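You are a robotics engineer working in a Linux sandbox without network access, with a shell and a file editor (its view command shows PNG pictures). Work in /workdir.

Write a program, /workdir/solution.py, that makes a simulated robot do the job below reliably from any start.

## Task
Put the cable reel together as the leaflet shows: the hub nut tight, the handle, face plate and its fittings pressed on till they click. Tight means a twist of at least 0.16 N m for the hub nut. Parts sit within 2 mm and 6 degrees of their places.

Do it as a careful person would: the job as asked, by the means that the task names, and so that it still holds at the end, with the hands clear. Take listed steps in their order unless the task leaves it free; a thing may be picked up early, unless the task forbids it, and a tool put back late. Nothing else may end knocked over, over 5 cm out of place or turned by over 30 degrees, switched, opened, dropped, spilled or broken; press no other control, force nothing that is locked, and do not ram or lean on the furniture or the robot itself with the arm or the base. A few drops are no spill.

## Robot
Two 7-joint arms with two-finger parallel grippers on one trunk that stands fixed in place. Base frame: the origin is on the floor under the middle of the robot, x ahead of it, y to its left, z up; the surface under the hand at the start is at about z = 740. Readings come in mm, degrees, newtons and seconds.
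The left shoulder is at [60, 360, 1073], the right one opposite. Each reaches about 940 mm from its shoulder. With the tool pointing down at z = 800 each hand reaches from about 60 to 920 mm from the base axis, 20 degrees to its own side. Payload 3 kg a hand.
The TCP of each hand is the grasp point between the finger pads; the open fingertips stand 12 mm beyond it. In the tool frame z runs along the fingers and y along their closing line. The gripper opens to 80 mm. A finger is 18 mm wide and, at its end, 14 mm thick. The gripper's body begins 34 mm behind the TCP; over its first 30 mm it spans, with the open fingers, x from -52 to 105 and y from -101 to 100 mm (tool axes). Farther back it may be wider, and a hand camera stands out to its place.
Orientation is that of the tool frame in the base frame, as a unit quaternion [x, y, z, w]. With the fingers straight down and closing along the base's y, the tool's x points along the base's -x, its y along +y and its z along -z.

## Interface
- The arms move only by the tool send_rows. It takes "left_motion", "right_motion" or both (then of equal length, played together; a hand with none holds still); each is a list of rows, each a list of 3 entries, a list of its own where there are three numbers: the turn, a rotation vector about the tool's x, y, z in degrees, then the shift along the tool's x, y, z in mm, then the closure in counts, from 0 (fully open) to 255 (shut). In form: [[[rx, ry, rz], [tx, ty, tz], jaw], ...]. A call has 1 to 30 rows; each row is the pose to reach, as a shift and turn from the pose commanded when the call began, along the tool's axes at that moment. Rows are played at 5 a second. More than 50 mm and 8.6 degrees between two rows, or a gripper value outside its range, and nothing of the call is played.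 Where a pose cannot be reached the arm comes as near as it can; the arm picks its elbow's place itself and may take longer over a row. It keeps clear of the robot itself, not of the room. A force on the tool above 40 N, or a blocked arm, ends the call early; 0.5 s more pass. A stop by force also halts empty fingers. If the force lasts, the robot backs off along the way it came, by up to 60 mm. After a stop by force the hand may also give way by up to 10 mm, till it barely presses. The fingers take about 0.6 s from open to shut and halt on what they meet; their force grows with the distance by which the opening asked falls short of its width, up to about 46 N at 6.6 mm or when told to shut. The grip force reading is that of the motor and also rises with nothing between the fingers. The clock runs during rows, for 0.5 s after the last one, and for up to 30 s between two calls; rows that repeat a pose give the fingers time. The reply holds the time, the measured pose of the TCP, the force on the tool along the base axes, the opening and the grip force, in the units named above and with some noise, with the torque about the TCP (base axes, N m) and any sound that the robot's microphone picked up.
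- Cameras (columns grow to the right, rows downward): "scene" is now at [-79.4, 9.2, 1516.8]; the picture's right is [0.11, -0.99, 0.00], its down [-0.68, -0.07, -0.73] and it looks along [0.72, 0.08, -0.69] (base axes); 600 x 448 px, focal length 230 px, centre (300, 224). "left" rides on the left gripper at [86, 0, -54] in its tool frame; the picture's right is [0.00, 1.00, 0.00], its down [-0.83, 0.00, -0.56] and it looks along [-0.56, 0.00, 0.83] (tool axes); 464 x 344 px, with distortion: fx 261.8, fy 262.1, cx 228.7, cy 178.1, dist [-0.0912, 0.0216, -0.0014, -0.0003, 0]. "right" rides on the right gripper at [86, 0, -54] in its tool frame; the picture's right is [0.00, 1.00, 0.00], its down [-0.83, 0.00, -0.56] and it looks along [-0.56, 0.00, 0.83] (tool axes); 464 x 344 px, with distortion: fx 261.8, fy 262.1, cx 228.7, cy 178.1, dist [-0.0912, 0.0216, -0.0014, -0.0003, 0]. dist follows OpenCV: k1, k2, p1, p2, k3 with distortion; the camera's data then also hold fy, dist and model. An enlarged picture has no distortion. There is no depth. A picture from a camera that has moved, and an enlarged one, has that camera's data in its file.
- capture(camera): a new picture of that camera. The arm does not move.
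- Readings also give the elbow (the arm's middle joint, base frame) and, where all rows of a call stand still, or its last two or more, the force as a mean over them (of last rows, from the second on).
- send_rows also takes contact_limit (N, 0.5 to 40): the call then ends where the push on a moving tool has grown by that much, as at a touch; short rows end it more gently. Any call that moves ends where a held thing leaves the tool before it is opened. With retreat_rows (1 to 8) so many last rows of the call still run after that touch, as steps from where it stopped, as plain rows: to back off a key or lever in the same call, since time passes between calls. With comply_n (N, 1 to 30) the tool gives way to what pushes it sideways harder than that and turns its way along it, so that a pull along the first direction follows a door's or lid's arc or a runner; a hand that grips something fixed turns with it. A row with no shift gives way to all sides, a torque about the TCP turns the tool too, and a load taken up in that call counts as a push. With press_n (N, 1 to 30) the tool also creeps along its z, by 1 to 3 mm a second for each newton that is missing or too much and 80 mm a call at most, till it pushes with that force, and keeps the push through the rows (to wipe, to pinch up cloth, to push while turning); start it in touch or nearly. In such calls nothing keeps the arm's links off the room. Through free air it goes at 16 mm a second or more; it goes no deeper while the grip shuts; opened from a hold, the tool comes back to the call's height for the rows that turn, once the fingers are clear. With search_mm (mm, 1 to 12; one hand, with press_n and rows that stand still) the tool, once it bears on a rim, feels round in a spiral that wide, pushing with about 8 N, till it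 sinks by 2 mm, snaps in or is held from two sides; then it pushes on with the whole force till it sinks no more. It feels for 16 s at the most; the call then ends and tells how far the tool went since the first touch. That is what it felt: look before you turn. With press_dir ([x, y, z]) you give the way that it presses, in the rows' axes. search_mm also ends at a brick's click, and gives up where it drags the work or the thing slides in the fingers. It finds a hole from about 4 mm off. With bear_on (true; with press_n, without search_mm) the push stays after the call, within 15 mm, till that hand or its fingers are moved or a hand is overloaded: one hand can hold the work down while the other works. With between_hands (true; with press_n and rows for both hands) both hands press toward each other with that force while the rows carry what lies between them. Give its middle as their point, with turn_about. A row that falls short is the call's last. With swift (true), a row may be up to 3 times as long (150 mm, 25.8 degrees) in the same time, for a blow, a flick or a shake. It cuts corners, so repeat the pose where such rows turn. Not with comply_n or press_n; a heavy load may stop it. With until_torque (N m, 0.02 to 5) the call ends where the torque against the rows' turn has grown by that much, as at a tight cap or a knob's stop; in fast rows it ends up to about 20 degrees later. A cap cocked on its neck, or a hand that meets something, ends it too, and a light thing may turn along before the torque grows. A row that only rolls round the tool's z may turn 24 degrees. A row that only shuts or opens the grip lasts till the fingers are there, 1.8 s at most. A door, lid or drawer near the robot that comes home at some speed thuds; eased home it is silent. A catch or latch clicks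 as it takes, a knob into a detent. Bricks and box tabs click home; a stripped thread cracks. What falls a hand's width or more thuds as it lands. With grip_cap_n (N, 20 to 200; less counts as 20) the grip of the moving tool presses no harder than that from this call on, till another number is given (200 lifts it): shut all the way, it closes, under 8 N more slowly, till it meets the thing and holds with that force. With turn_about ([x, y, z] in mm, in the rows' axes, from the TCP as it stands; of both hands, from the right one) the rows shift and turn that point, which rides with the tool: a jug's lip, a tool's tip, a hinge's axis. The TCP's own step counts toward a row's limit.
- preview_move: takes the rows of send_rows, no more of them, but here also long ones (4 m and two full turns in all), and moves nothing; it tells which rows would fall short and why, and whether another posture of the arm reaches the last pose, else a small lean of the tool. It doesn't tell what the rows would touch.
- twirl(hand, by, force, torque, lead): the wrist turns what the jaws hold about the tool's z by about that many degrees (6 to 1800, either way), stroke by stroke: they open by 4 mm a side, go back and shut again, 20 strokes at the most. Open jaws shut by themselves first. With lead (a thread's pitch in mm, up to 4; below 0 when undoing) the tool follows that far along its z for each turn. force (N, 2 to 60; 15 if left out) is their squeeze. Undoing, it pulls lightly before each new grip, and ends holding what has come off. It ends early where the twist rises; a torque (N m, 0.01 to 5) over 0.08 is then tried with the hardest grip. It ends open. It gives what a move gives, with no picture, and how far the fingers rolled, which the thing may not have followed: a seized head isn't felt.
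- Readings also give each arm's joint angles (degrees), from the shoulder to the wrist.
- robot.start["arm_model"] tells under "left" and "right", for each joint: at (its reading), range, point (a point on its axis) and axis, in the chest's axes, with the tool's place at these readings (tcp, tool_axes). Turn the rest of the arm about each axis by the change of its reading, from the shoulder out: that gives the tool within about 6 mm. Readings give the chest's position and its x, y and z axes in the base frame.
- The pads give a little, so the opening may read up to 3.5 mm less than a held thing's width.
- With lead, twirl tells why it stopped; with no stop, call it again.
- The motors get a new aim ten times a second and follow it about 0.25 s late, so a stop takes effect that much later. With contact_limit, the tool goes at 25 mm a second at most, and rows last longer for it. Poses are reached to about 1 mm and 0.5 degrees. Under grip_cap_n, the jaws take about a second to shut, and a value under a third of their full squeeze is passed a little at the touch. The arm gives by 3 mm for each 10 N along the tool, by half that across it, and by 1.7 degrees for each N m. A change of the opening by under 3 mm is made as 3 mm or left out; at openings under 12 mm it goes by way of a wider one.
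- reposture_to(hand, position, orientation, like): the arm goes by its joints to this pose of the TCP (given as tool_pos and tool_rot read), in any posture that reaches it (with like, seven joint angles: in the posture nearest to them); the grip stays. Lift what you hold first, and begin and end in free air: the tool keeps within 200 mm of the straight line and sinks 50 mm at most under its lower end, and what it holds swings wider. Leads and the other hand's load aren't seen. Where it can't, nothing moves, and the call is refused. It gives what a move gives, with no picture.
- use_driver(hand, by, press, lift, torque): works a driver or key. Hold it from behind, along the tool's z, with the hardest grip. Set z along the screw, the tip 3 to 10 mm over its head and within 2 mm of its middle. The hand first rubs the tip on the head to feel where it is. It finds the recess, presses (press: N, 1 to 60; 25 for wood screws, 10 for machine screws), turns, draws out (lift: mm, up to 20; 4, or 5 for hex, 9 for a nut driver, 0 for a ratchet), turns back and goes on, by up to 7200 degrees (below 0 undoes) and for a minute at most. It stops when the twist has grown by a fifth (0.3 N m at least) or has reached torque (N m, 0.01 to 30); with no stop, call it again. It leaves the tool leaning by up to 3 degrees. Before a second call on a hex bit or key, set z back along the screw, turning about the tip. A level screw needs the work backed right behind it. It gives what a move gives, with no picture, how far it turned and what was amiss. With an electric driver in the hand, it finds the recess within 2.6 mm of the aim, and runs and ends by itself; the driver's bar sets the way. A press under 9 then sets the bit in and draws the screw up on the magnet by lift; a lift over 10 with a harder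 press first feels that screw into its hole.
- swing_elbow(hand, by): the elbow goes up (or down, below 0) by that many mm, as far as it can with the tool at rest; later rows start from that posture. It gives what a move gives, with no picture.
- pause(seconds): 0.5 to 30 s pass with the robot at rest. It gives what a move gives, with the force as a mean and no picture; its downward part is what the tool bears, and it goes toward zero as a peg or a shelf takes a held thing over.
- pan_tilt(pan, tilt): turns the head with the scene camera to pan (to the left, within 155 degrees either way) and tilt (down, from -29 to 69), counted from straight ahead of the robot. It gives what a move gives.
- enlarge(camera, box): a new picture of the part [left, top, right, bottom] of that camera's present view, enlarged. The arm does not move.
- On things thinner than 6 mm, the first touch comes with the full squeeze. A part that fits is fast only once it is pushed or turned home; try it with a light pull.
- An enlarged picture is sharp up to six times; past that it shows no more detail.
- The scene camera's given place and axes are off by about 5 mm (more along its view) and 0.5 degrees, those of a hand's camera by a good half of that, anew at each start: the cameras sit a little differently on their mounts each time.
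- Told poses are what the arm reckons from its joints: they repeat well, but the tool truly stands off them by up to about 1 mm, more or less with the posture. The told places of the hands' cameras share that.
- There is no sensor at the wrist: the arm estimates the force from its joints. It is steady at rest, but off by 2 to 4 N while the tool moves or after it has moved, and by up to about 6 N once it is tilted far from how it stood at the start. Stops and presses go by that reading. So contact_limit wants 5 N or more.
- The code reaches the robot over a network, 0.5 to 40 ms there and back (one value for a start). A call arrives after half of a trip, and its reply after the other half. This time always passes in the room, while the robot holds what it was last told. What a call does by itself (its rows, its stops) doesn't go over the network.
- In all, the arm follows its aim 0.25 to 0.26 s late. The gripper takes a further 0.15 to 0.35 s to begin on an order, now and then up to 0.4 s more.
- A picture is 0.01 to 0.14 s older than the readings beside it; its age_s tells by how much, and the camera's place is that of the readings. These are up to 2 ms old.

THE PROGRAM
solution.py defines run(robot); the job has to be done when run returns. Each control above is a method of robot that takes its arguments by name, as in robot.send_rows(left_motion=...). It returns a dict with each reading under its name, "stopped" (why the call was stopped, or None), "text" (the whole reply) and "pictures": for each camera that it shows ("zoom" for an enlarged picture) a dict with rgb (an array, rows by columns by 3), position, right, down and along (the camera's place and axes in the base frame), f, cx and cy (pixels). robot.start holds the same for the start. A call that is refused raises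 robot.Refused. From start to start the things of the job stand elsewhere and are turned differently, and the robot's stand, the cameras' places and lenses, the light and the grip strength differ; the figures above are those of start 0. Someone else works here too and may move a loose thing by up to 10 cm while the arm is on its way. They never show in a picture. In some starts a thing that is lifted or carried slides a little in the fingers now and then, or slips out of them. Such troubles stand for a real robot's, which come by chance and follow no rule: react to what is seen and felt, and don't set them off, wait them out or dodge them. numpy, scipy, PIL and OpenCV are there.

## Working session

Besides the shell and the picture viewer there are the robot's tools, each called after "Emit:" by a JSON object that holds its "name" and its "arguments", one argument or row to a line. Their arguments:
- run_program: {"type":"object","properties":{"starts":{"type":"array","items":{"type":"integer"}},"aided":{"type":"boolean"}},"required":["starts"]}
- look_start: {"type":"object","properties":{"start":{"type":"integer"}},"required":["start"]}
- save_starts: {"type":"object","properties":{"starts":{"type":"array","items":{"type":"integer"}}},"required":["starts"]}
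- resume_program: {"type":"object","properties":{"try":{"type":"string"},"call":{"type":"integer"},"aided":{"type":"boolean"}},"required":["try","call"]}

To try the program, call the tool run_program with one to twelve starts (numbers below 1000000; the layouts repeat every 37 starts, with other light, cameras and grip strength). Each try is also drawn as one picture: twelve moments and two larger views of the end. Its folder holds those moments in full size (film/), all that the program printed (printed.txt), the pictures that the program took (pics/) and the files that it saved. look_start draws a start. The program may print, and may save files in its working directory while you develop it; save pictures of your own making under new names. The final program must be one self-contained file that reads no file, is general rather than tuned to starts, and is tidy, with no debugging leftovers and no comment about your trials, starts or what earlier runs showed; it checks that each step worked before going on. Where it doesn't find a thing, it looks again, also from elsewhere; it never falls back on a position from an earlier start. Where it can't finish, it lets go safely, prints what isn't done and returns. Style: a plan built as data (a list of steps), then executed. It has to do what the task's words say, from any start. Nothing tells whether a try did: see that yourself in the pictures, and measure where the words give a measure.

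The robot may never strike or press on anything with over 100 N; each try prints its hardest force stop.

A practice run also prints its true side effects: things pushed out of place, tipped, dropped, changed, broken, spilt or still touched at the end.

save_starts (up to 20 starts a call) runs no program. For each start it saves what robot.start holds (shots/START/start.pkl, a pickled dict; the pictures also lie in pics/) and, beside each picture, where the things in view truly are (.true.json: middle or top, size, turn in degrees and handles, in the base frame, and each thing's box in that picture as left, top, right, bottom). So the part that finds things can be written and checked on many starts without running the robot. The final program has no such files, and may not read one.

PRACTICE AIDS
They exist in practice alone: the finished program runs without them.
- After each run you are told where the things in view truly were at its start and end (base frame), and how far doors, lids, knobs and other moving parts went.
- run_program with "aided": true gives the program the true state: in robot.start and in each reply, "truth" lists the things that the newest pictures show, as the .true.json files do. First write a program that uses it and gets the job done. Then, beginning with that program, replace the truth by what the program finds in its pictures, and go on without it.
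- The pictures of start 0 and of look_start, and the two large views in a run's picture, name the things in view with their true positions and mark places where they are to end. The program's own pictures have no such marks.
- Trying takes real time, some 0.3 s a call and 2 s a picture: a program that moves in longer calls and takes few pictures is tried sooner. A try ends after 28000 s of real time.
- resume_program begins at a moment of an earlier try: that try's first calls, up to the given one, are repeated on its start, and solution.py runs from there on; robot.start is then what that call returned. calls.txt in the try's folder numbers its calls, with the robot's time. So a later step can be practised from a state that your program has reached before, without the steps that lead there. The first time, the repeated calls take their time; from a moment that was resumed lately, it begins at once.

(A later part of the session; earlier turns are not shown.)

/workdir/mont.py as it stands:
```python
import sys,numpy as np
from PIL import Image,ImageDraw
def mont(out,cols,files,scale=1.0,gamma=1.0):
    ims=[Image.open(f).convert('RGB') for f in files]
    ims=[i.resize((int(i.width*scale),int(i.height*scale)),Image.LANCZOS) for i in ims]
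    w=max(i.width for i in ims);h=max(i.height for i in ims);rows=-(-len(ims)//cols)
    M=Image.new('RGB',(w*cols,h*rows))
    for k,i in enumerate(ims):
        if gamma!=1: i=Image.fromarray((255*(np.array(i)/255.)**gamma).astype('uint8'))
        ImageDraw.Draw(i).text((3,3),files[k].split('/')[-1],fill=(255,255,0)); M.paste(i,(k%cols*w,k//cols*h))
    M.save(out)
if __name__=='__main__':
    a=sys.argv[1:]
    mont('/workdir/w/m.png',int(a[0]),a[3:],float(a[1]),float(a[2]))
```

Emit:
{"name": "run_program", "arguments": {
  "starts": [37,38,40,41,42,44,48,53]
}}

```text
start 37: the program ran to its end; ended at 1345 s after 818 calls; force stops 0; side effects: none; picture: runs/027_start37/film.png
truly, at the start (base frame, mm): reel shell middle [800.0, 207.0, 775.0], turned 109.0 degrees; lead guide middle [633.0, 385.0, 770.0], turned -90.0 degrees; nylon washer middle [621.0, 336.0, 753.0], turned -23.0 degrees; nylon washer middle [595.0, 250.0, 753.0], turned 37.0 degrees; winding drum middle [813.0, 455.0, 768.0], turned 0.0 degrees; carrying handle middle [638.0, 550.0, 758.0], turned -105.0 degrees; hub nut middle [594.0, 125.0, 756.0], turned -147.0 degrees; face plate middle [809.0, -80.0, 762.0], turned -90.0 degrees; socket module middle [629.0, 61.0, 761.0], turned 0.0 degrees; reset cap middle [671.0, -54.0, 754.0], turned 51.0 degrees; pilot lens middle [765.0, -207.0, 754.0], turned -88.0 degrees; winding peg middle [555.0, -120.0, 752.0], turned -164.0 degrees; winding peg middle [656.0, -119.0, 756.0], turned -39.0 degrees; winding peg middle [603.0, -227.0, 756.0], turned 155.0 degrees; lifeboat middle [725.0, -380.0, 746.0], turned -90.0 degrees; cabin block middle [825.0, -385.0, 747.0], turned -90.0 degrees
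truly, at the end (base frame, mm): reel shell middle [635.0, 210.0, 775.0], turned 176.0 degrees; lead guide middle [545.0, 207.0, 779.0], turned 176.0 degrees; nylon washer middle [635.0, 201.0, 762.0], turned -24.0 degrees; nylon washer middle [634.0, 201.0, 779.0], turned 48.0 degrees; winding drum middle [634.0, 201.0, 785.0], turned -34.0 degrees; carrying handle middle [643.0, 324.0, 775.0], turned 176.0 degrees; hub nut middle [634.0, 201.0, 791.0], turned 167.0 degrees; face plate middle [634.0, 201.0, 810.0], turned 175.0 degrees; socket module middle [634.0, 201.0, 818.0], turned 175.0 degrees; reset cap middle [682.0, 175.0, 820.0], turned 66.0 degrees; pilot lens middle [582.0, 183.0, 820.0], turned -74.0 degrees; winding peg middle [574.0, 242.0, 827.0], turned 85.0 degrees; winding peg middle [700.0, 233.0, 827.0], turned -125.0 degrees; radar mast middle [725.0, -520.0, 758.0], turned -90.0 degrees; lifeboat middle [725.0, -450.0, 746.0], turned -90.0 degrees
fit the lead guide: the lead guide slipped out of the fingers
fit the face plate: the face plate slipped out of the fingers
fit the winding peg: the winding peg slipped out of the fingers
The cable reel is put together.

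start 38: the program ran to its end; ended at 1287 s after 732 calls; force stops 0; side effects: none; picture: runs/027_start38/film.png
truly, at the start (base frame, mm): reel shell middle [686.0, 153.0, 775.0], turned -164.0 degrees; lead guide middle [485.0, 285.0, 770.0], turned -90.0 degrees; nylon washer middle [426.0, 228.0, 753.0], turned 28.0 degrees; nylon washer middle [433.0, 89.0, 753.0], turned 39.0 degrees; winding drum middle [697.0, 397.0, 768.0], turned 3.0 degrees; carrying handle middle [444.0, 438.0, 758.0], turned -107.0 degrees; hub nut middle [413.0, -8.0, 753.0], turned -24.0 degrees; face plate middle [660.0, -180.0, 762.0], turned -90.0 degrees; socket module middle [489.0, -96.0, 761.0], turned 44.0 degrees; reset cap middle [541.0, -185.0, 754.0], turned -63.0 degrees; pilot lens middle [470.0, -246.0, 754.0], turned 167.0 degrees; winding peg middle [411.0, -101.0, 747.0], turned 168.0 degrees; winding peg middle [592.0, -299.0, 756.0], turned 30.0 degrees; winding peg middle [487.0, -305.0, 756.0], turned 163.0 degrees; grey work board middle [600.0, 70.0, 744.0], turned -90.0 degrees; lifeboat middle [575.0, -480.0, 746.0], turned -90.0 degrees
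truly, at the end (base frame, mm): reel shell middle [618.0, 135.0, 775.0], turned -164.0 degrees; lead guide middle [535.0, 101.0, 779.0], turned -164.0 degrees; winding drum middle [621.0, 125.0, 785.0], turned -20.0 degrees; carrying handle middle [587.0, 244.0, 775.0], turned -164.0 degrees; face plate middle [621.0, 125.0, 810.0], turned -165.0 degrees; socket module middle [621.0, 125.0, 818.0], turned -165.0 degrees; reset cap middle [675.0, 117.0, 820.0], turned 165.0 degrees; winding peg middle [639.0, 55.0, 827.0], turned -83.0 degrees; winding peg middle [673.0, 177.0, 827.0], turned 116.0 degrees; lifeboat middle [575.0, -480.0, 746.0], turned -90.0 degrees; lifeboat middle [575.0, -550.0, 746.0], turned -90.0 degrees; radar mast middle [575.0, -620.0, 758.0], turned -90.0 degrees; cabin block middle [675.0, -485.0, 747.0], turned -90.0 degrees
fit the face plate: the face plate slipped out of the fingers
The cable reel is put together.

start 40: the program ran to its end; ended at 2702 s after 940 calls; force stops 0; side effects: none; picture: runs/027_start40/film.png
truly, at the start (base frame, mm): reel shell middle [664.0, 79.0, 775.0], turned -73.0 degrees; lead guide middle [485.0, 285.0, 770.0], turned -90.0 degrees; nylon washer middle [445.0, 216.0, 753.0], turned -5.0 degrees; nylon washer middle [417.0, 109.0, 752.0], turned 95.0 degrees; winding drum middle [679.0, 371.0, 768.0], turned 18.0 degrees; carrying handle middle [512.0, 458.0, 758.0], turned 101.0 degrees; hub nut middle [461.0, 38.0, 756.0], turned 95.0 degrees; face plate middle [660.0, -180.0, 762.0], turned -90.0 degrees; socket module middle [445.0, -32.0, 761.0], turned -63.0 degrees; reset cap middle [510.0, -77.0, 754.0], turned 147.0 degrees; pilot lens middle [577.0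, -317.0, 754.0], turned 80.0 degrees; winding peg middle [438.0, -175.0, 756.0], turned 164.0 degrees; winding peg middle [516.0, -284.0, 756.0], turned 165.0 degrees; winding peg middle [460.0, -284.0, 761.0], turned -90.0 degrees; grey work board middle [600.0, 70.0, 744.0], turned -90.0 degrees; lifeboat middle [575.0, -480.0, 746.0], turned -90.0 degrees
truly, at the end (base frame, mm): reel shell middle [664.0, 79.0, 775.0], turned -73.0 degrees; lead guide middle [646.0, 71.0, 766.0], turned 16.0 degrees; nylon washer middle [445.0, 216.0, 753.0], turned -5.0 degrees; nylon washer middle [417.0, 109.0, 752.0], turned 95.0 degrees; winding drum middle [679.0, 371.0, 768.0], turned 18.0 degrees; carrying handle middle [555.0, 46.0, 775.0], turned -73.0 degrees; hub nut middle [461.0, 38.0, 756.0], turned 95.0 degrees; face plate middle [660.0, -180.0, 762.0], turned -90.0 degrees; socket module middle [445.0, -32.0, 761.0], turned -63.0 degrees; reset cap middle [510.0, -77.0, 754.0], turned 147.0 degrees; pilot lens middle [577.0, -317.0, 754.0], turned 80.0 degrees; winding peg middle [438.0, -173.0, 756.0], turned 79.0 degrees; winding peg middle [516.0, -282.0, 756.0], turned 80.0 degrees; winding peg middle [521.0, -236.0, 761.0], turned -74.0 degrees; lifeboat middle [575.0, -480.0, 746.0], turned -90.0 degrees; lifeboat middle [575.0, -550.0, 746.0], turned -90.0 degrees
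fit the lead guide: the lead guide slipped out of the fingers
fit the lead guide: the lead guide isn't to be seen
fit the lead guide: the lead guide isn't to be seen
fit the lead guide: the lead guide isn't to be seen
fit the lead guide: the lead guide isn't to be seen
fit the lead guide: the lead guide isn't to be seen
fit the lead guide: the lead guide isn't to be seen
fit the lead guide: the lead guide isn't to be seen
Not done: fit the lead guide; fit the nylon washer; fit the winding drum; fit the nylon washer; fit the hub nut; tighten the hub nut; bring the shell within reach; fit the face plate; fit the socket module; fit the reset cap; fit the pilot lens; fit the winding peg; fit the winding peg; fit the winding peg; turn the face plate's label toward the handle; make sure that all clips hold

start 41: the program ran to its end; ended at 2618 s after 960 calls; force stops 0; side effects: none; picture: runs/027_start41/film.png
truly, at the start (base frame, mm): reel shell middle [792.0, 104.0, 775.0], turned 5.0 degrees; lead guide middle [528.0, 335.0, 770.0], turned 173.0 degrees; nylon washer middle [524.0, 228.0, 753.0], turned 47.0 degrees; nylon washer middle [591.0, 155.0, 753.0], turned -42.0 degrees; winding drum middle [765.0, 402.0, 768.0], turned -47.0 degrees; carrying handle middle [579.0, 435.0, 758.0], turned -60.0 degrees; hub nut middle [537.0, -6.0, 756.0], turned 36.0 degrees; face plate middle [778.0, -182.0, 762.0], turned 4.0 degrees; socket module middle [578.0, -82.0, 761.0], turned 25.0 degrees; reset cap middle [615.0, -180.0, 754.0], turned -90.0 degrees; pilot lens middle [641.0, -244.0, 754.0], turned 100.0 degrees; winding peg middle [525.0, -283.0, 756.0], turned -98.0 degrees; winding peg middle [567.0, -197.0, 756.0], turned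 5.0 degrees; winding peg middle [572.0, -364.0, 747.0], turned 81.0 degrees; grey work board middle [700.0, 70.0, 744.0], turned -90.0 degrees; lifeboat middle [675.0, -480.0, 746.0], turned -90.0 degrees
truly, at the end (base frame, mm): reel shell middle [734.0, 213.0, 775.0], turned -102.0 degrees; lead guide middle [743.0, 173.0, 766.0], turned 168.0 degrees; nylon washer middle [524.0, 228.0, 753.0], turned 47.0 degrees; nylon washer middle [591.0, 155.0, 753.0], turned -42.0 degrees; winding drum middle [765.0, 402.0, 768.0], turned -47.0 degrees; carrying handle middle [623.0, 236.0, 775.0], turned -102.0 degrees; hub nut middle [537.0, -6.0, 756.0], turned 36.0 degrees; face plate middle [778.0, -182.0, 762.0], turned 4.0 degrees; socket module middle [578.0, -82.0, 761.0], turned 25.0 degrees; reset cap middle [615.0, -180.0, 754.0], turned -90.0 degrees; pilot lens middle [641.0, -244.0, 754.0], turned 100.0 degrees; winding peg middle [592.0, -271.0, 756.0], turned -75.0 degrees; winding peg middle [567.0, -195.0, 756.0], turned 95.0 degrees; winding peg middle [572.0, -364.0, 747.0], turned 81.0 degrees; lifeboat middle [675.0, -480.0, 746.0], turned -90.0 degrees; lifeboat middle [675.0, -550.0, 746.0], turned -90.0 degrees
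fit the lead guide: the lead guide slipped out of the fingers
fit the lead guide: the lead guide isn't to be seen
fit the lead guide: the lead guide isn't to be seen
fit the lead guide: the lead guide isn't to be seen
fit the lead guide: the lead guide isn't to be seen
fit the lead guide: the lead guide isn't to be seen
fit the lead guide: the lead guide isn't to be seen
fit the lead guide: the lead guide isn't to be seen
Not done: fit the lead guide; fit the nylon washer; fit the winding drum; fit the nylon washer; fit the hub nut; tighten the hub nut; bring the shell within reach; fit the face plate; fit the socket module; fit the reset cap; fit the pilot lens; fit the winding peg; fit the winding peg; fit the winding peg; turn the face plate's label toward the handle; make sure that all clips hold

start 42: the program ran to its end; ended at 489 s after 261 calls; force stops 0; side effects: none; picture: runs/027_start42/film.png
truly, at the start (base frame, mm): reel shell middle [717.0, 230.0, 775.0], turned 95.0 degrees; lead guide middle [506.0, 397.0, 770.0], turned 103.0 degrees; nylon washer middle [523.0, 259.0, 753.0], turned -134.0 degrees; nylon washer middle [533.0, 132.0, 753.0], turned 66.0 degrees; winding drum middle [772.0, 456.0, 768.0], turned -55.0 degrees; carrying handle middle [538.0, 491.0, 758.0], turned 4.0 degrees; hub nut middle [463.0, 113.0, 753.0], turned 113.0 degrees; face plate middle [710.0, -80.0, 762.0], turned -90.0 degrees; socket module middle [534.0, -12.0, 761.0], turned -42.0 degrees; reset cap middle [787.0, 51.0, 754.0], turned -140.0 degrees; pilot lens middle [670.0, -200.0, 754.0], turned 36.0 degrees; winding peg middle [527.0, 65.0, 756.0], turned 11.0 degrees; winding peg middle [592.0, -217.0, 756.0], turned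 4.0 degrees; winding peg middle [500.0, -217.0, 756.0], turned -30.0 degrees; grey work board middle [650.0, 170.0, 744.0], turned -90.0 degrees; lifeboat middle [625.0, -380.0, 746.0], turned -90.0 degrees
truly, at the end (base frame, mm): reel shell middle [702.0, 223.0, 775.0], turned -23.0 degrees; lead guide middle [506.0, 397.0, 770.0], turned 103.0 degrees; nylon washer middle [523.0, 259.0, 753.0], turned -134.0 degrees; nylon washer middle [533.0, 132.0, 753.0], turned 66.0 degrees; winding drum middle [772.0, 456.0, 768.0], turned -55.0 degrees; carrying handle middle [658.0, 118.0, 775.0], turned -23.0 degrees; hub nut middle [463.0, 113.0, 753.0], turned 113.0 degrees; face plate middle [710.0, -80.0, 762.0], turned -90.0 degrees; socket module middle [534.0, -12.0, 761.0], turned -42.0 degrees; reset cap middle [787.0, 51.0, 754.0], turned -140.0 degrees; pilot lens middle [670.0, -200.0, 754.0], turned 36.0 degrees; winding peg middle [528.0, 66.0, 756.0], turned 40.0 degrees; winding peg middle [593.0, -218.0, 756.0], turned -63.0 degrees; winding peg middle [502.0, -217.0, 756.0], turned 6.0 degrees; radar mast middle [625.0, -520.0, 758.0], turned -90.0 degrees; lifeboat middle [625.0, -450.0, 746.0], turned -90.0 degrees
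fit the lead guide: there is no way to take the lead guide to its place
fit the lead guide: there is no way to take the lead guide to its place
fit the lead guide: there is no way to take the lead guide to its place
fit the lead guide: there is no way to take the lead guide to its place
fit the lead guide: there is no way to take the lead guide to its place
fit the lead guide: there is no way to take the lead guide to its place
fit the lead guide: there is no way to take the lead guide to its place
fit the lead guide: there is no way to take the lead guide to its place
Not done: fit the lead guide; fit the nylon washer; fit the winding drum; fit the nylon washer; fit the hub nut; tighten the hub nut; bring the shell within reach; fit the face plate; fit the socket module; fit the reset cap; fit the pilot lens; fit the winding peg; fit the winding peg; fit the winding peg; turn the face plate's label toward the handle; make sure that all clips hold

start 44: the program ran to its end; ended at 1006 s after 785 calls; force stops 0; side effects: none; picture: runs/027_start44/film.png
truly, at the start (base frame, mm): reel shell middle [795.0, 87.0, 775.0], turned 97.0 degrees; lead guide middle [587.0, 296.0, 770.0], turned 77.0 degrees; nylon washer middle [524.0, 358.0, 753.0], turned 160.0 degrees; nylon washer middle [576.0, 143.0, 753.0], turned -146.0 degrees; winding drum middle [830.0, 323.0, 768.0], turned -26.0 degrees; carrying handle middle [622.0, 423.0, 758.0], turned 124.0 degrees; hub nut middle [530.0, 52.0, 756.0], turned -154.0 degrees; face plate middle [760.0, -180.0, 762.0], turned -90.0 degrees; socket module middle [582.0, -76.0, 761.0], turned 167.0 degrees; reset cap middle [615.0, -180.0, 754.0], turned -90.0 degrees; pilot lens middle [637.0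, -216.0, 754.0], turned 8.0 degrees; winding peg middle [513.0, -195.0, 747.0], turned 180.0 degrees; winding peg middle [585.0, -234.0, 756.0], turned -29.0 degrees; winding peg middle [588.0, -306.0, 756.0], turned -10.0 degrees; grey work board middle [700.0, 70.0, 744.0], turned -90.0 degrees; lifeboat middle [675.0, -480.0, 746.0], turned -90.0 degrees
truly, at the end (base frame, mm): reel shell middle [692.0, 33.0, 775.0], turned 142.0 degrees; lead guide middle [615.0, 80.0, 779.0], turned 142.0 degrees; nylon washer middle [686.0, 25.0, 779.0], turned 101.0 degrees; nylon washer middle [686.0, 25.0, 762.0], turned -144.0 degrees; winding drum middle [687.0, 25.0, 785.0], turned -27.0 degrees; carrying handle middle [762.0, 122.0, 775.0], turned 142.0 degrees; hub nut middle [616.0, 34.0, 785.0], turned -92.0 degrees; face plate middle [760.0, -180.0, 762.0], turned -90.0 degrees; socket module middle [582.0, -76.0, 761.0], turned 167.0 degrees; reset cap middle [615.0, -180.0, 754.0], turned -90.0 degrees; pilot lens middle [637.0, -216.0, 754.0], turned 8.0 degrees; winding peg middle [551.0, -161.0, 756.0], turned 120.0 degrees; winding peg middle [587.0, -234.0, 756.0], turned -12.0 degrees; winding peg middle [590.0, -306.0, 756.0], turned 14.0 degrees; lifeboat middle [675.0, -480.0, 746.0], turned -90.0 degrees; lifeboat middle [675.0, -550.0, 746.0], turned -90.0 degrees
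fit the lead guide: the lead guide slipped out of the fingers
fit the hub nut: the hub nut slipped out of the fingers
fit the hub nut: the hub nut isn't to be seen
fit the hub nut: the hub nut isn't to be seen
fit the hub nut: the hub nut isn't to be seen
fit the hub nut: the hub nut isn't to be seen
fit the hub nut: the hub nut isn't to be seen
fit the hub nut: the hub nut isn't to be seen
fit the hub nut: the hub nut isn't to be seen
Not done: fit the hub nut; tighten the hub nut; bring the shell within reach; fit the face plate; fit the socket module; fit the reset cap; fit the pilot lens; fit the winding peg; fit the winding peg; fit the winding peg; turn the face plate's label toward the handle; make sure that all clips hold

start 48: the program ran to its end; ended at 1304 s after 766 calls; force stops 0; side effects: none; picture: runs/027_start48/film.png
truly, at the start (base frame, mm): reel shell middle [616.0, 32.0, 775.0], turned -81.0 degrees; lead guide middle [416.0, 223.0, 770.0], turned 126.0 degrees; nylon washer middle [407.0, 165.0, 753.0], turned 158.0 degrees; nylon washer middle [415.0, 100.0, 753.0], turned -90.0 degrees; winding drum middle [660.0, 262.0, 768.0], turned 66.0 degrees; carrying handle middle [444.0, 363.0, 758.0], turned 28.0 degrees; hub nut middle [364.0, -6.0, 753.0], turned 78.0 degrees; face plate middle [653.0, -207.0, 762.0], turned -87.0 degrees; socket module middle [430.0, -34.0, 761.0], turned -90.0 degrees; reset cap middle [516.0, -130.0, 754.0], turned 53.0 degrees; pilot lens middle [527.0, -251.0, 754.0], turned -156.0 degrees; winding peg middle [354.0, 78.0, 747.0], turned 166.0 degrees; winding peg middle [597.0, -356.0, 756.0], turned -9.0 degrees; winding peg middle [407.0, -391.0, 747.0], turned -6.0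 degrees; grey work board middle [550.0, 20.0, 744.0], turned -90.0 degrees; cabin block middle [625.0, -535.0, 747.0], turned -90.0 degrees
truly, at the end (base frame, mm): reel shell middle [630.0, 34.0, 775.0], turned -86.0 degrees; lead guide middle [646.0, -54.0, 779.0], turned 94.0 degrees; winding drum middle [639.0, 35.0, 785.0], turned 43.0 degrees; carrying handle middle [517.0, 26.0, 775.0], turned -86.0 degrees; face plate middle [639.0, 35.0, 810.0], turned -87.0 degrees; socket module middle [639.0, 35.0, 818.0], turned -87.0 degrees; reset cap middle [658.0, 86.0, 820.0], turned -70.0 degrees; pilot lens middle [664.0, -14.0, 820.0], turned -171.0 degrees; winding peg middle [712.0, 39.0, 827.0], turned -178.0 degrees; lifeboat middle [525.0, -530.0, 746.0], turned -90.0 degrees; lifeboat middle [525.0, -600.0, 746.0], turned -90.0 degrees; radar mast middle [525.0, -670.0, 758.0], turned -90.0 degrees; cabin block middle [625.0, -535.0, 747.0], turned -90.0 degrees; long deckhouse middle [720.0, -550.0, 748.0], turned -90.0 degrees
fit the face plate: the face plate slipped out of the fingers
fit the reset cap: the reset cap slipped out of the fingers
fit the pilot lens: the pilot lens slipped out of the fingers
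The cable reel is put together.

start 53: the program ran to its end; ended at 3325 s after 2436 calls; force stops 0; side effects: none; picture: runs/027_start53/film.png
truly, at the start (base frame, mm): reel shell middle [772.0, 103.0, 775.0], turned 96.0 degrees; lead guide middle [556.0, 329.0, 770.0], turned 169.0 degrees; nylon washer middle [533.0, 219.0, 753.0], turned -179.0 degrees; nylon washer middle [529.0, 147.0, 753.0], turned -134.0 degrees; winding drum middle [828.0, 427.0, 768.0], turned -110.0 degrees; carrying handle middle [584.0, 449.0, 758.0], turned 117.0 degrees; hub nut middle [590.0, 53.0, 756.0], turned -122.0 degrees; face plate middle [760.0, -130.0, 762.0], turned -90.0 degrees; socket module middle [543.0, -63.0, 761.0], turned -34.0 degrees; reset cap middle [617.0, -87.0, 754.0], turned -95.0 degrees; pilot lens middle [621.0, -302.0, 745.0], turned 70.0 degrees; winding peg middle [525.0, 22.0, 756.0], turned 2.0 degrees; winding peg middle [628.0, -158.0, 756.0], turned -84.0 degrees; winding peg middle [552.0, -301.0, 747.0], turned -54.0 degrees; grey work board middle [700.0, 120.0, 744.0], turned -90.0 degrees; lifeboat middle [675.0, -430.0, 746.0], turned -90.0 degrees
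truly, at the end (base frame, mm): reel shell middle [597.0, 188.0, 775.0], turned 146.0 degrees; lead guide middle [518.0, 231.0, 779.0], turned 146.0 degrees; nylon washer middle [592.0, 180.0, 779.0], turned 151.0 degrees; nylon washer middle [592.0, 180.0, 762.0], turned -149.0 degrees; winding drum middle [591.0, 180.0, 785.0], turned -152.0 degrees; carrying handle middle [662.0, 282.0, 775.0], turned 146.0 degrees; hub nut middle [592.0, 180.0, 791.0], turned -44.0 degrees; face plate middle [591.0, 180.0, 810.0], turned 143.0 degrees; socket module middle [591.0, 180.0, 818.0], turned 143.0 degrees; reset cap middle [618.0, 132.0, 820.0], turned -147.0 degrees; pilot lens middle [720.0, 400.0, 757.0], turned 90.0 degrees; winding peg middle [525.0, 21.0, 756.0], turned -88.0 degrees; winding peg middle [630.0, -157.0, 756.0], turned 6.0 degrees; winding peg middle [552.0, -301.0, 747.0], turned -54.0 degrees; lifeboat middle [675.0, -500.0, 746.0], turned -90.0 degrees; lifeboat middle [675.0, -430.0, 746.0], turned -90.0 degrees
fit the lead guide: the lead guide slipped out of the fingers
fit the winding drum: the winding drum slipped out of the fingers
fit the hub nut: the hub nut slipped out of the fingers
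fit the face plate: the face plate slipped out of the fingers
fit the pilot lens: the pilot lens slipped out of the fingers
fit the pilot lens: the pilot lens can't be got into a good hold
fit the pilot lens: the pilot lens can't be got into a good hold
fit the pilot lens: the pilot lens can't be got into a good hold
fit the pilot lens: the pilot lens can't be got into a good hold
fit the pilot lens: the pilot lens can't be got into a good hold
fit the pilot lens: the pilot lens can't be got into a good hold
fit the pilot lens: the pilot lens can't be got into a good hold
Not done: fit the pilot lens; fit the winding peg; fit the winding peg; fit the winding peg; turn the face plate's label toward the handle; make sure that all clips hold
```

```bash
cd /workdir; cut -c1-200 runs/027_start42/dev.log | sed -n 16,62p
```

```text
[32 t34]   search winding peg  2s 0.81 [ 589.9 -216.5  756.5] tilt 90 head 28 yaw 29 []
[32 t34]   search winding peg  2s 0.77 [ 498.4 -215.6  756.4] tilt 90 head 96 yaw -84 []
[32 t34] STEP secure parts that lie at the table's edge cpu 53
[32 t34] STEP bring the shell within reach cpu 53
[35 t68]   see reel shell  0.72/1153 [-0.1 -1.1  0.3] [-0.   0.1 -0.2] v003
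[35 t68]  better [707.6 228.5] ('reel shell', 'left', np.float64(0.1), array([707.6, 228.5]), -120)
[41 t81]   see reel shell  0.68/1111 [-0.   0.4  0.3] [ 0.1 -0.  -0.1] v004
[45 t89]   grip 4.3 [1.8 1.5 0.6]
[52 t104]   see reel shell  0.73/1369 [-1.1  1.6 -0.1] [-0.1  0.1  2. ] v005
[52 t104] STEP fit the carrying handle cpu 58
[59 t116]   search carrying handle things 0s 0.20 [425.6 168.3 744.9] tilt 1 head -157 yaw 90 ['v006', 'v007']
[59 t116]   inspected carrying handle False [435.8 183.1 749.2] [435.8 183.1 749.2] tilt 3
[68 t123]   search carrying handle  2s 0.31 [489.5 189.8 755.8] tilt 2 head -126 yaw -89 []
[76 t129]   search carrying handle  2s 0.26 [491.4 412.4 758. ] tilt 0 head 92 yaw -90 []
[76 t129]   search carrying handle things 1s 0.30 [490.3 189.8 754.6] tilt 1 head -141 yaw -89 []
[82 t142]   search carrying handle things 0s 0.20 [501.6 190.5 765.5] tilt 6 head -178 yaw -90 ['v012', 'v013']
[82 t142]   inspected carrying handle False [490.3 189.8 754.6] [490.3 189.8 754.6] tilt 1
[82 t142]   search carrying handle anyhow 39s 0.31 [472.3 211.1 780.2] tilt 23 head 95 yaw -108 []
[88 t179]   search carrying handle things 0s 0.15 [483.6 221.6 769.6] tilt 6 head 148 yaw 90 ['v016', 'v017']
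[88 t179]   inspected carrying handle False [472.3 211.1 780.2] [472.3 211.1 780.2] tilt 23
[88 t179]   search carrying handle anyhow 35s 0.32 [490.4 202.4 765.9] tilt 17 head -152 yaw -88 []
[94 t216]   search carrying handle things 0s 0.18 [493.9 201.1 760.7] tilt 9 head 137 yaw -91 ['v020', 'v021']
[94 t216]   inspected carrying handle False [490.4 202.4 765.9] [490.4 202.4 765.9] tilt 17
[102 t221]   search carrying handle  4s 0.71 [536.5 491.7 757.9] tilt 0 head 113 yaw 3 []
[102 t221]  take carrying handle left price 0.6 last True width 15.7 lean 10 10 [536.5 491.7 757.9] [658.1 118.  766.6]
[106 t230]   see carrying handle  0.66/448 [ 1.4  0.3 -0.1] [0.  0.  0.3] v023
[110 t236]   grip 16.2 [0.4 0.1 1.4]
[116 t244]   see carrying handle held 0.66/292 [-0.1 -0.2  0.5] [-0.3  0.5 -0.2] v024
[118 t246]   see reel shell  0.61/505 [-0.1  0.9  0.3] [ 0.1 -0.  -0.1] v025
[122 t252]     send_rows l {'contact_limit': 6} stopped in row 6 (left hand): TOUCH  [652.6 102.8 781.8] F [0.6 0.5 1.8] Mz 0.13 gap 16.2
[122 t252]   release carrying handle [   0.5 -122.3   18.2] [0.6 0.5 1.8]
[128 t259]   see carrying handle  0.72/430 [ 0.3 -0.1  1.5] [-0.4  0.1 -0. ] v026
[131 t265]     send_rows l {'contact_limit': 6} stopped in row 5 (left hand): TOUCH  [663.6 133.1 797.5] F [ 1.3 -0.1  0.1] Mz 0.02 gap 76.2
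[132 t267]     send_rows l {'press_n': 18}   [663.6 133.  797.1] F [ 0.9  1.1 18.5] Mz 0.01 gap 76.2
[133 t269]     send_rows l {'press_n': 30}  ['heard: snap'] [663.3 133.  796.1] F [-0.1 -0.4 29.8] Mz 0.12 gap 76.2
[135 t272] STEP fit the lead guide cpu 148
[140 t281]   see reel shell  0.72/1227 [-0.1 -0.4 -0.5] [-0.1  0.1  0.1] v027
[140 t281]  better [705.6 231.2] None
fit the lead guide: there is no way to take the lead guide to its place
[145 t290]   see reel shell  0.73/1226 [ 0.2 -0.4  0.2] [-0.  -0.  -0.1] v028
[152 t301]   search lead guide things 0s 0.73 [506.  397.6 770.8] tilt 0 head 86 yaw 103 ['v029', 'v030']
[152 t301]   inspected lead guide True [505.  397.6 770.8] [506.  397.6 770.8] tilt 0
[157 t310]   see reel shell  0.73/1228 [-0.3  0.4 -0.2] [-0.   0.1  0.1] v031
[157 t310]  better [705.6 231.2] None
fit the lead guide: there is no way to take the lead guide to its place
[162 t319]   see reel shell  0.71/1226 [-0.2  0.1  0.2] [0.  0.  0.1] v032
[169 t330]   search lead guide things 0s 0.73 [506.2 397.5 770.8] tilt 0 head 133 yaw 103 ['v033', 'v034']
```

```bash
cd /workdir && awk '/STEP fit the pilot lens/{f=1} f{print}' runs/027_start53/dev.log | cut -c1-200 | head -50; cat dv.py
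```

```text
[756 t1198] STEP fit the pilot lens cpu 123
[763 t1208]   search pilot lens things 0s 0.79 [ 621.  -302.9  745.3] tilt 0 head 45 yaw 3 ['v109', 'v110']
[763 t1208]   inspected pilot lens True [ 620.6 -302.2  745.1] [ 621.  -302.9  745.5] tilt 0
[763 t1208]  take pilot lens right price 0.6 last True width 16.0 lean 0 0 [ 621.  -302.9  745.5] [538.2 192.3 813.8]
[766 t1212]   see pilot lens  0.68/172 [-0.  -0.1 -0.1] [-0.  0.  0.] v111
[770 t1218]   grip 14.5 [-2.1 -0.4  4. ]
[773 t1224]     send_rows r   ['heard: thud'] [554.8  93.  857.1] F [-1.2 -2.2  1.6] Mz -0.2 gap 30.4
[773 t1224] LET GO at [554.8  93.  857.1]
fit the pilot lens: the pilot lens slipped out of the fingers
[780 t1237]   see face plate  0.76/1376 [ 0.2 -0.3 -0. ] [ 0.  -0.1 -0.1] v112
[788 t1241]   search pilot lens  0s 0.63 [536.1  91.7 757.5] tilt 90 head -38 yaw 143 []
[788 t1241]  take pilot lens left price 57.2 last False width 11.0 lean 20 5 [536.1  91.7 757.5] [617.8  -5.1 758. ]
[794 t1254]   see pilot lens  0.93/38 [0.4 1.2 0. ] [-0.  -0.   2.7] v114
[799 t1261]   grip 10.3 [ 1.4 -3.   1.7]
[805 t1271]   see pilot lens held 0.92/84 [ 0.5 -0.1 -0.8] [-0.3  0.2  0.2] v115
[806 t1273]   release pilot lens [620.5  -1.  758. ] [2.3 0.7 1.6]
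[808 t1276]  take pilot lens left price 51.1 last False width 16.0 lean 0 0 [620.5  -1.  757.5] [725.5 399.8 758. ]
[811 t1281]   see pilot lens  0.90/163 [-1.4  1.8 -0.2] [ 0. -0.  0.] v116
[817 t1289]   grip 14.7 [2.4 0.4 0.8]
[823 t1299]   see pilot lens held 0.89/116 [ 0.4 -0.  -0.4] [-0.   0.3  0.4] v117
[824 t1301]   release pilot lens [720.8 399.8 757.7] [ 2.1 -3.2  1.3]
[826 t1304]  take pilot lens left price 51.0 last False width 16.0 lean 0 0 [720.7 399.8 757.5] [725.5 399.8 758. ]
[829 t1307]   see pilot lens  0.86/161 [-0.7  0.4 -0.1] [ 0. -0.  0.] v118
[832 t1312]   grip 14.7 [ 2.9 -1.   1.2]
[836 t1315]   see pilot lens held 0.89/116 [ 0.7  0.  -0.3] [-0.   0.1  0. ] v119
[837 t1317]   release pilot lens [720.7 400.1 757.9] [ 2.6 -1.1  1.9]
[839 t1320]  take pilot lens left price 51.0 last False width 16.0 lean 0 0 [720.6 400.  757.5] [725.5 399.8 758. ]
[842 t1323]   see pilot lens  0.85/161 [-0.5 -0.1 -0.1] [-0.  -0.  -0.1] v120
[848 t1331]   grip 14.7 [ 2.3 -0.3  3.5]
[852 t1334]   see pilot lens held 0.85/116 [ 0.7 -0.  -0.3] [0.  0.  0.1] v121
[853 t1336]   release pilot lens [720.9 399.5 758. ] [ 1.7 -0.8  0.1]
[855 t1339]  take pilot lens left price 51.0 last False width 16.0 lean 0 0 [720.9 399.6 757.5] [725.5 399.8 758. ]
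[858 t1342]   see pilot lens  0.84/161 [-0.6  0.4 -0.1] [-0.  0. -0.] v122
[862 t1348]   grip 14.7 [ 1.  -1.6  2.3]
[866 t1351]   see pilot lens held 0.87/116 [ 0.7  0.  -0.1] [0.  0.2 0. ] v123
[867 t1353]   release pilot lens [720.7 399.7 757.5] [ 0.1 -1.9  0.5]
[869 t1356]  take pilot lens left price 51.0 last False width 16.0 lean 0 0 [720.7 399.7 757.5] [725.5 399.8 758. ]
[872 t1360]   see pilot lens  0.85/161 [-0.5  0.2 -0. ] [ 0.   0.  -0.1] v124
[876 t1365]   grip 14.7 [ 1.9 -1.   1.9]
[880 t1369]   see pilot lens held 0.89/116 [ 0.4  0.  -0.3] [0.  0.1 0.1] v125
[881 t1371]   release pilot lens [720.8 399.9 757.6] [ 1.5 -1.4  1.4]
[883 t1374]  take pilot lens left price 51.0 last False width 16.0 lean 0 0 [720.9 399.9 757.5] [725.5 399.8 758. ]
[886 t1376]   see pilot lens  0.85/161 [-0.9  0.  -0.2] [ 0.   0.  -0.1] v126
[890 t1382]   grip 14.7 [ 2.3 -0.4  0. ]
[894 t1386]   see pilot lens held 0.89/116 [ 0.9 -0.   0.1] [0.  0.2 0.4] v127
[895 t1388]   release pilot lens [720.9 399.7 757.4] [ 2.   0.6 -0.5]
[897 t1391]  take pilot lens left price 51.0 last False width 16.0 lean 0 0 [720.9 399.7 757.5] [725.5 399.8 758. ]
[900 t1394]   see pilot lens  0.86/161 [-0.4  0.3 -0. ] [-0.   0.   0.1] v128
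[903 t1399]   grip 14.7 [1.7 0.1 0.5]
[907 t1402]   see pilot lens held 0.87/116 [ 0.6  0.  -0.6] [-0.   0.1  0. ] v129
"""dev helpers: load the sources, load saved pictures, draw overlays"""
import glob,json,sys,numpy as np,cv2
from PIL import Image
def load(*names):
    g={}
    for f in sorted(glob.glob('/workdir/src/*.py')):
        if not names or f.split('/')[-1][0] in names: exec(compile(open(f).read(),f,'exec'),g)
    return g
def pic(path):
    d=json.load(open(path+'.json')); d={k:(np.array(v) if isinstance(v,list) else v) for k,v in d.items()}
    d['rgb']=np.array(Image.open(path+'.png').convert('RGB')); return d
def back(d,u,v,z):
    r=d['along']+d['right']*(u-d['cx'])/d['f']+d['down']*(v-d['cy'])/d['f']
    return d['position']+r*(z-d['position'][2])/r[2]
def ortho(d,c,z,half,yaw=0,n=700,gamma=0.6,grid=10):
    a=np.radians(yaw); s=np.linspace(-half,half,n); X,Y=np.meshgrid(s,-s)
    P=np.stack([c[0]+X*np.cos(a)-Y*np.sin(a),c[1]+X*np.sin(a)+Y*np.cos(a),X*0+z],-1)-d['position']
    zz=P@d['along']; u=d['cx']+d['f']*(P@d['right'])/zz; v=d['cy']+d['f']*(P@d['down'])/zz
    im=cv2.remap(d['rgb'],u.astype('f4'),v.astype('f4'),cv2.INTER_CUBIC); im=(255*(im/255.)**gamma).astype('uint8')
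    for g in np.arange(-(half//grid)*grid,half,grid):
        k=int(round((g+half)/(2*half)*(n-1)))
        im[k,::4]=(0,255,0); im[::4,k]=(0,255,0); cv2.putText(im,str(int(g)),(k,10),0,0.35,(255,255,0)); cv2.putText(im,str(int(-g)),(0,k),0,0.35,(255,255,0))
    return im
def grid(ims,cols,out='/workdir/w/m.png'):
    h=max(i.shape[0] for i in ims);w=max(i.shape[1] for i in ims);M=np.zeros((-(-len(ims)//cols)*h,cols*w,3),'uint8')
    for k,i in enumerate(ims): M[k//cols*h:k//cols*h+i.shape[0],k%cols*w:k%cols*w+i.shape[1]]=i
    Image.fromarray(M).save(out)
def campose(d):
    P=np.eye(4); M=np.c_[d['right'],d['down'],d['along']]; U,_,Vt=np.linalg.svd(M); P[:3,:3]=U@Vt; P[:3,3]=d['position']; return P
def draw(view,items,gamma=0.55,scale=1.0):
    im=(255*(view.rgb/255.)**gamma).astype('uint8')
    if scale!=1: im=cv2.resize(im,None,fx=scale,fy=scale,interpolation=cv2.INTER_CUBIC)
    for solid,pose in items:
        pts,px,n=view.outline(solid,pose)
        if not len(px): continue
        o,s=view.edges_near(px,n,3); hit=(s*np.exp(-0.5*(o/1.2)**2)).max(1)
        for p,h in zip(px,hit):
            q=((p+0.5)*scale-0.5)*16
            cv2.circle(im,(int(q[0]),int(q[1])),10,(0,255,0) if h>0.4 else (255,0,255),-1,cv2.LINE_AA,4)
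    return im
def dumped(g,path,bench=None):
    """view, bench, parts left out"""
    import pickle
    d=pickle.load(open(path,'rb')); d['rgb']=cv2.imdecode(d['png'],1)
    K={k.name:k for k in g['KINDS']}; b=g['Bench'](); b.board=d['board']; out=[]
    for name,pose,host,held,without in d['parts']:
        b.parts.append(g['Part'](K[name],pose))
        if without: out.append(b.parts[-1])
    v=g['View'](d,d['pose'],[(g['fingers'](round(d['gap'])),d['tool'])]+(b.blockers(*out) if 'view' in path else []),d['tint'])
    return v,b,out,d
```

```bash
cd /workdir && cut -c1-200 runs/027_start42/dev.log | sed -n 1,16p; ls runs/027_start42 | head -30 | tr '\n' ' '; python mont.py 2 0.6 1 runs/027_start42/v001*.jpg runs/027_start42/v002*.jpg runs/027_start42/v028*.jpg runs/027_start42/v029*.jpg; cat tplan.py | head -40
```

```text
[0 t0] STEP find the parts cpu 0
[10 t13]   mount left [-1.2  0.9 -2.1] [-0.  -0.2 -0.1]
[24 t28]   mount right [-0.3 -1.9 -3.4] [-0.  -0.1  0.3]
[32 t34]   search reel shell  1s 0.70 [717.1 230.5 775. ] tilt 0 head -9 yaw 95 []
[32 t34]   search face plate  1s 0.77 [709.7 -79.8 761. ] tilt 0 head -4 yaw -90 []
[32 t34]   search winding drum  0s 0.87 [770.1 456.7 767.9] tilt 0 head -6 yaw 0 []
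[32 t34]   search carrying handle  11s 0.46 [435.8 183.1 749.2] tilt 3 head 162 yaw -90 []
[32 t34]   search socket module  7s 0.84 [532.9 -11.4 761.6] tilt 0 head -138 yaw -43 []
[32 t34]   search hub nut  2s 0.68 [462.5 112.3 752.8] tilt 46 head -180 yaw 30 []
[32 t34]   search nylon washer  0s 0.86 [521.9 259.8 753.5] tilt 0 head 174 yaw -2 []
[32 t34]   search nylon washer  0s 0.85 [532.  133.1 753.5] tilt 0 head 130 yaw 3 []
[32 t34]   search reset cap  0s 0.84 [784.9  53.3 755. ] tilt 0 head 172 yaw 0 []
[32 t34]   search pilot lens  0s 0.82 [ 667.6 -199.4  755. ] tilt 0 head -175 yaw 7 []
[32 t34]   search lead guide  17s 0.88 [505.  397.6 770.8] tilt 0 head -163 yaw 103 []
[32 t34]   search winding peg  2s 0.84 [525.5  65.6 756.5] tilt 90 head 131 yaw 134 []
[32 t34]   search winding peg  2s 0.81 [ 589.9 -216.5  756.5] tilt 90 head 28 yaw 29 []
calls.log calls.txt d0018_pano.pkl d0032_pano.pkl d0035_view.pkl d0041_view.pkl d0052_view.pkl d0056_view.pkl d0059_view.pkl d0068_pano.pkl d0076_pano.pkl d0079_view.pkl d0082_view.pkl d0085_view.pkl d0088_view.pkl d0091_view.pkl d0094_view.pkl d0102_pano.pkl d0106_view.pkl d0116_view.pkl d0118_view.pkl d0128_view.pkl d0140_view.pkl d0145_view.pkl d0149_view.pkl d0152_view.pkl d0157_view.pkl d0162_view.pkl d0166_view.pkl d0169_view.pkl """dry run of the planner on benches found offline"""
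import sys,time,pickle,glob,numpy as np,cv2,dv
cv2.setNumThreads(1)
globals().update(dv.load()); np.set_printoptions(suppress=True,linewidth=200,precision=1)
K={k.name:k for k in KINDS}
class R: pass
for s in sys.argv[1:]:
    r=R(); r.start=pickle.load(open(f'shots/{s}/start.pkl','rb')); link=Link(r); hands=[Hand(link,x) for x in ('left','right')]
    B,ps=pickle.load(open(f'w/bench_{s}.pkl','rb')); bench=Bench(); bench.board=B; bench.parts=[Part(K[n],p) for n,p in ps]; pl=Planner(bench,hands); t0=time.time()
    for p in bench.parts:
        up,ang=p.kind.stance_of(p.pose)
        if ang<21:
            P=moved_to(swung(p.pose[:3,:3]@up,UP)@p.pose,0); m=p.middle; z=BOARD_TOP if bench.overhang(m).max()<0 else TABLE; p.placing=p.kind.at_rest(P,(m[0],m[1],z))
    get=lambda k:[p for p in bench.parts if p.kind is k]
    shell,plate=get(REEL_SHELL)[0],get(FACE_PLATE)[0]; W=get(NYLON_WASHER); G=get(WINDING_PEG)
    A=[(get(CARRYING_HANDLE)[0],shell,shift(0,-122.4,16.8),0),(get(LEAD_GUIDE)[0],shell,shift(90,0,9),0),(W[0],shell,shift(z=8.5),8),(get(WINDING_DRUM)[0],shell,shift(z=16.8),0),(W[1],shell,shift(z=25.4),0),(get(HUB_NUT)[0],shell,shift(z=34),7)]
    Bs=[(plate,shell,shift(z=47.5),0),(get(SOCKET_MODULE)[0],plate,shift(z=9.4),0),(get(RESET_CAP)[0],plate,shift(*CAP_PIN,17.5),0),(get(PILOT_LENS)[0],plate,shift(*LENS_PIN,17.5),0)]+[(g,plate,shift(*pin,17),0) for g,pin in zip(G,PEG_PINS)]
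    o=[]
    for phase in (A,Bs):
        h=pl.better_place(shell,[(p,shift(z=47.5*(host is plate))@seat) for p,host,seat,_ in phase])
        if h:
            m,hop=h; a=shell.pose; m.seen_at(hop.end); o.append(f'SLIDE {hop.hand.side[0]} {hop.price:.0f} {a[:2,3].round()}->{shell.pose[:2,3].round()} {heading(a[:3,0]):.0f}->{heading(shell.pose[:3,0]):.0f}')
        for p,host,seat,drop in phase:
            t=p.kind.name.split()[1][:4]
            for n in range(4):
                hop=pl.route(p,host.pose@seat@shift(z=drop))
                if not np.isfinite(hop.price): t+=' NONE'; break
                t+=f' {hop.hand.side[0]}{hop.price:.0f}'+(f'/{tilt_of(hop.end@hop.grasp@POINTING_DOWN):.0f}' if hop.is_last and tilt_of(hop.end@hop.grasp@POINTING_DOWN)>5 else '')
                if hop.is_last: break
                up,_=p.kind.stance_of(hop.end); p.placing=p.kind.at_rest(moved_to(swung(hop.end[:3,:3]@up,UP)@hop.end,0),(*place(hop.end,p.kind.solid.middle)[:2],BOARD_TOP)); t+='>'
            p.host,p.placing=host,seat; o.append(t)
    print(s,'|'.join(o),f'{time.time()-t0:.0f}s',flush=True)
```

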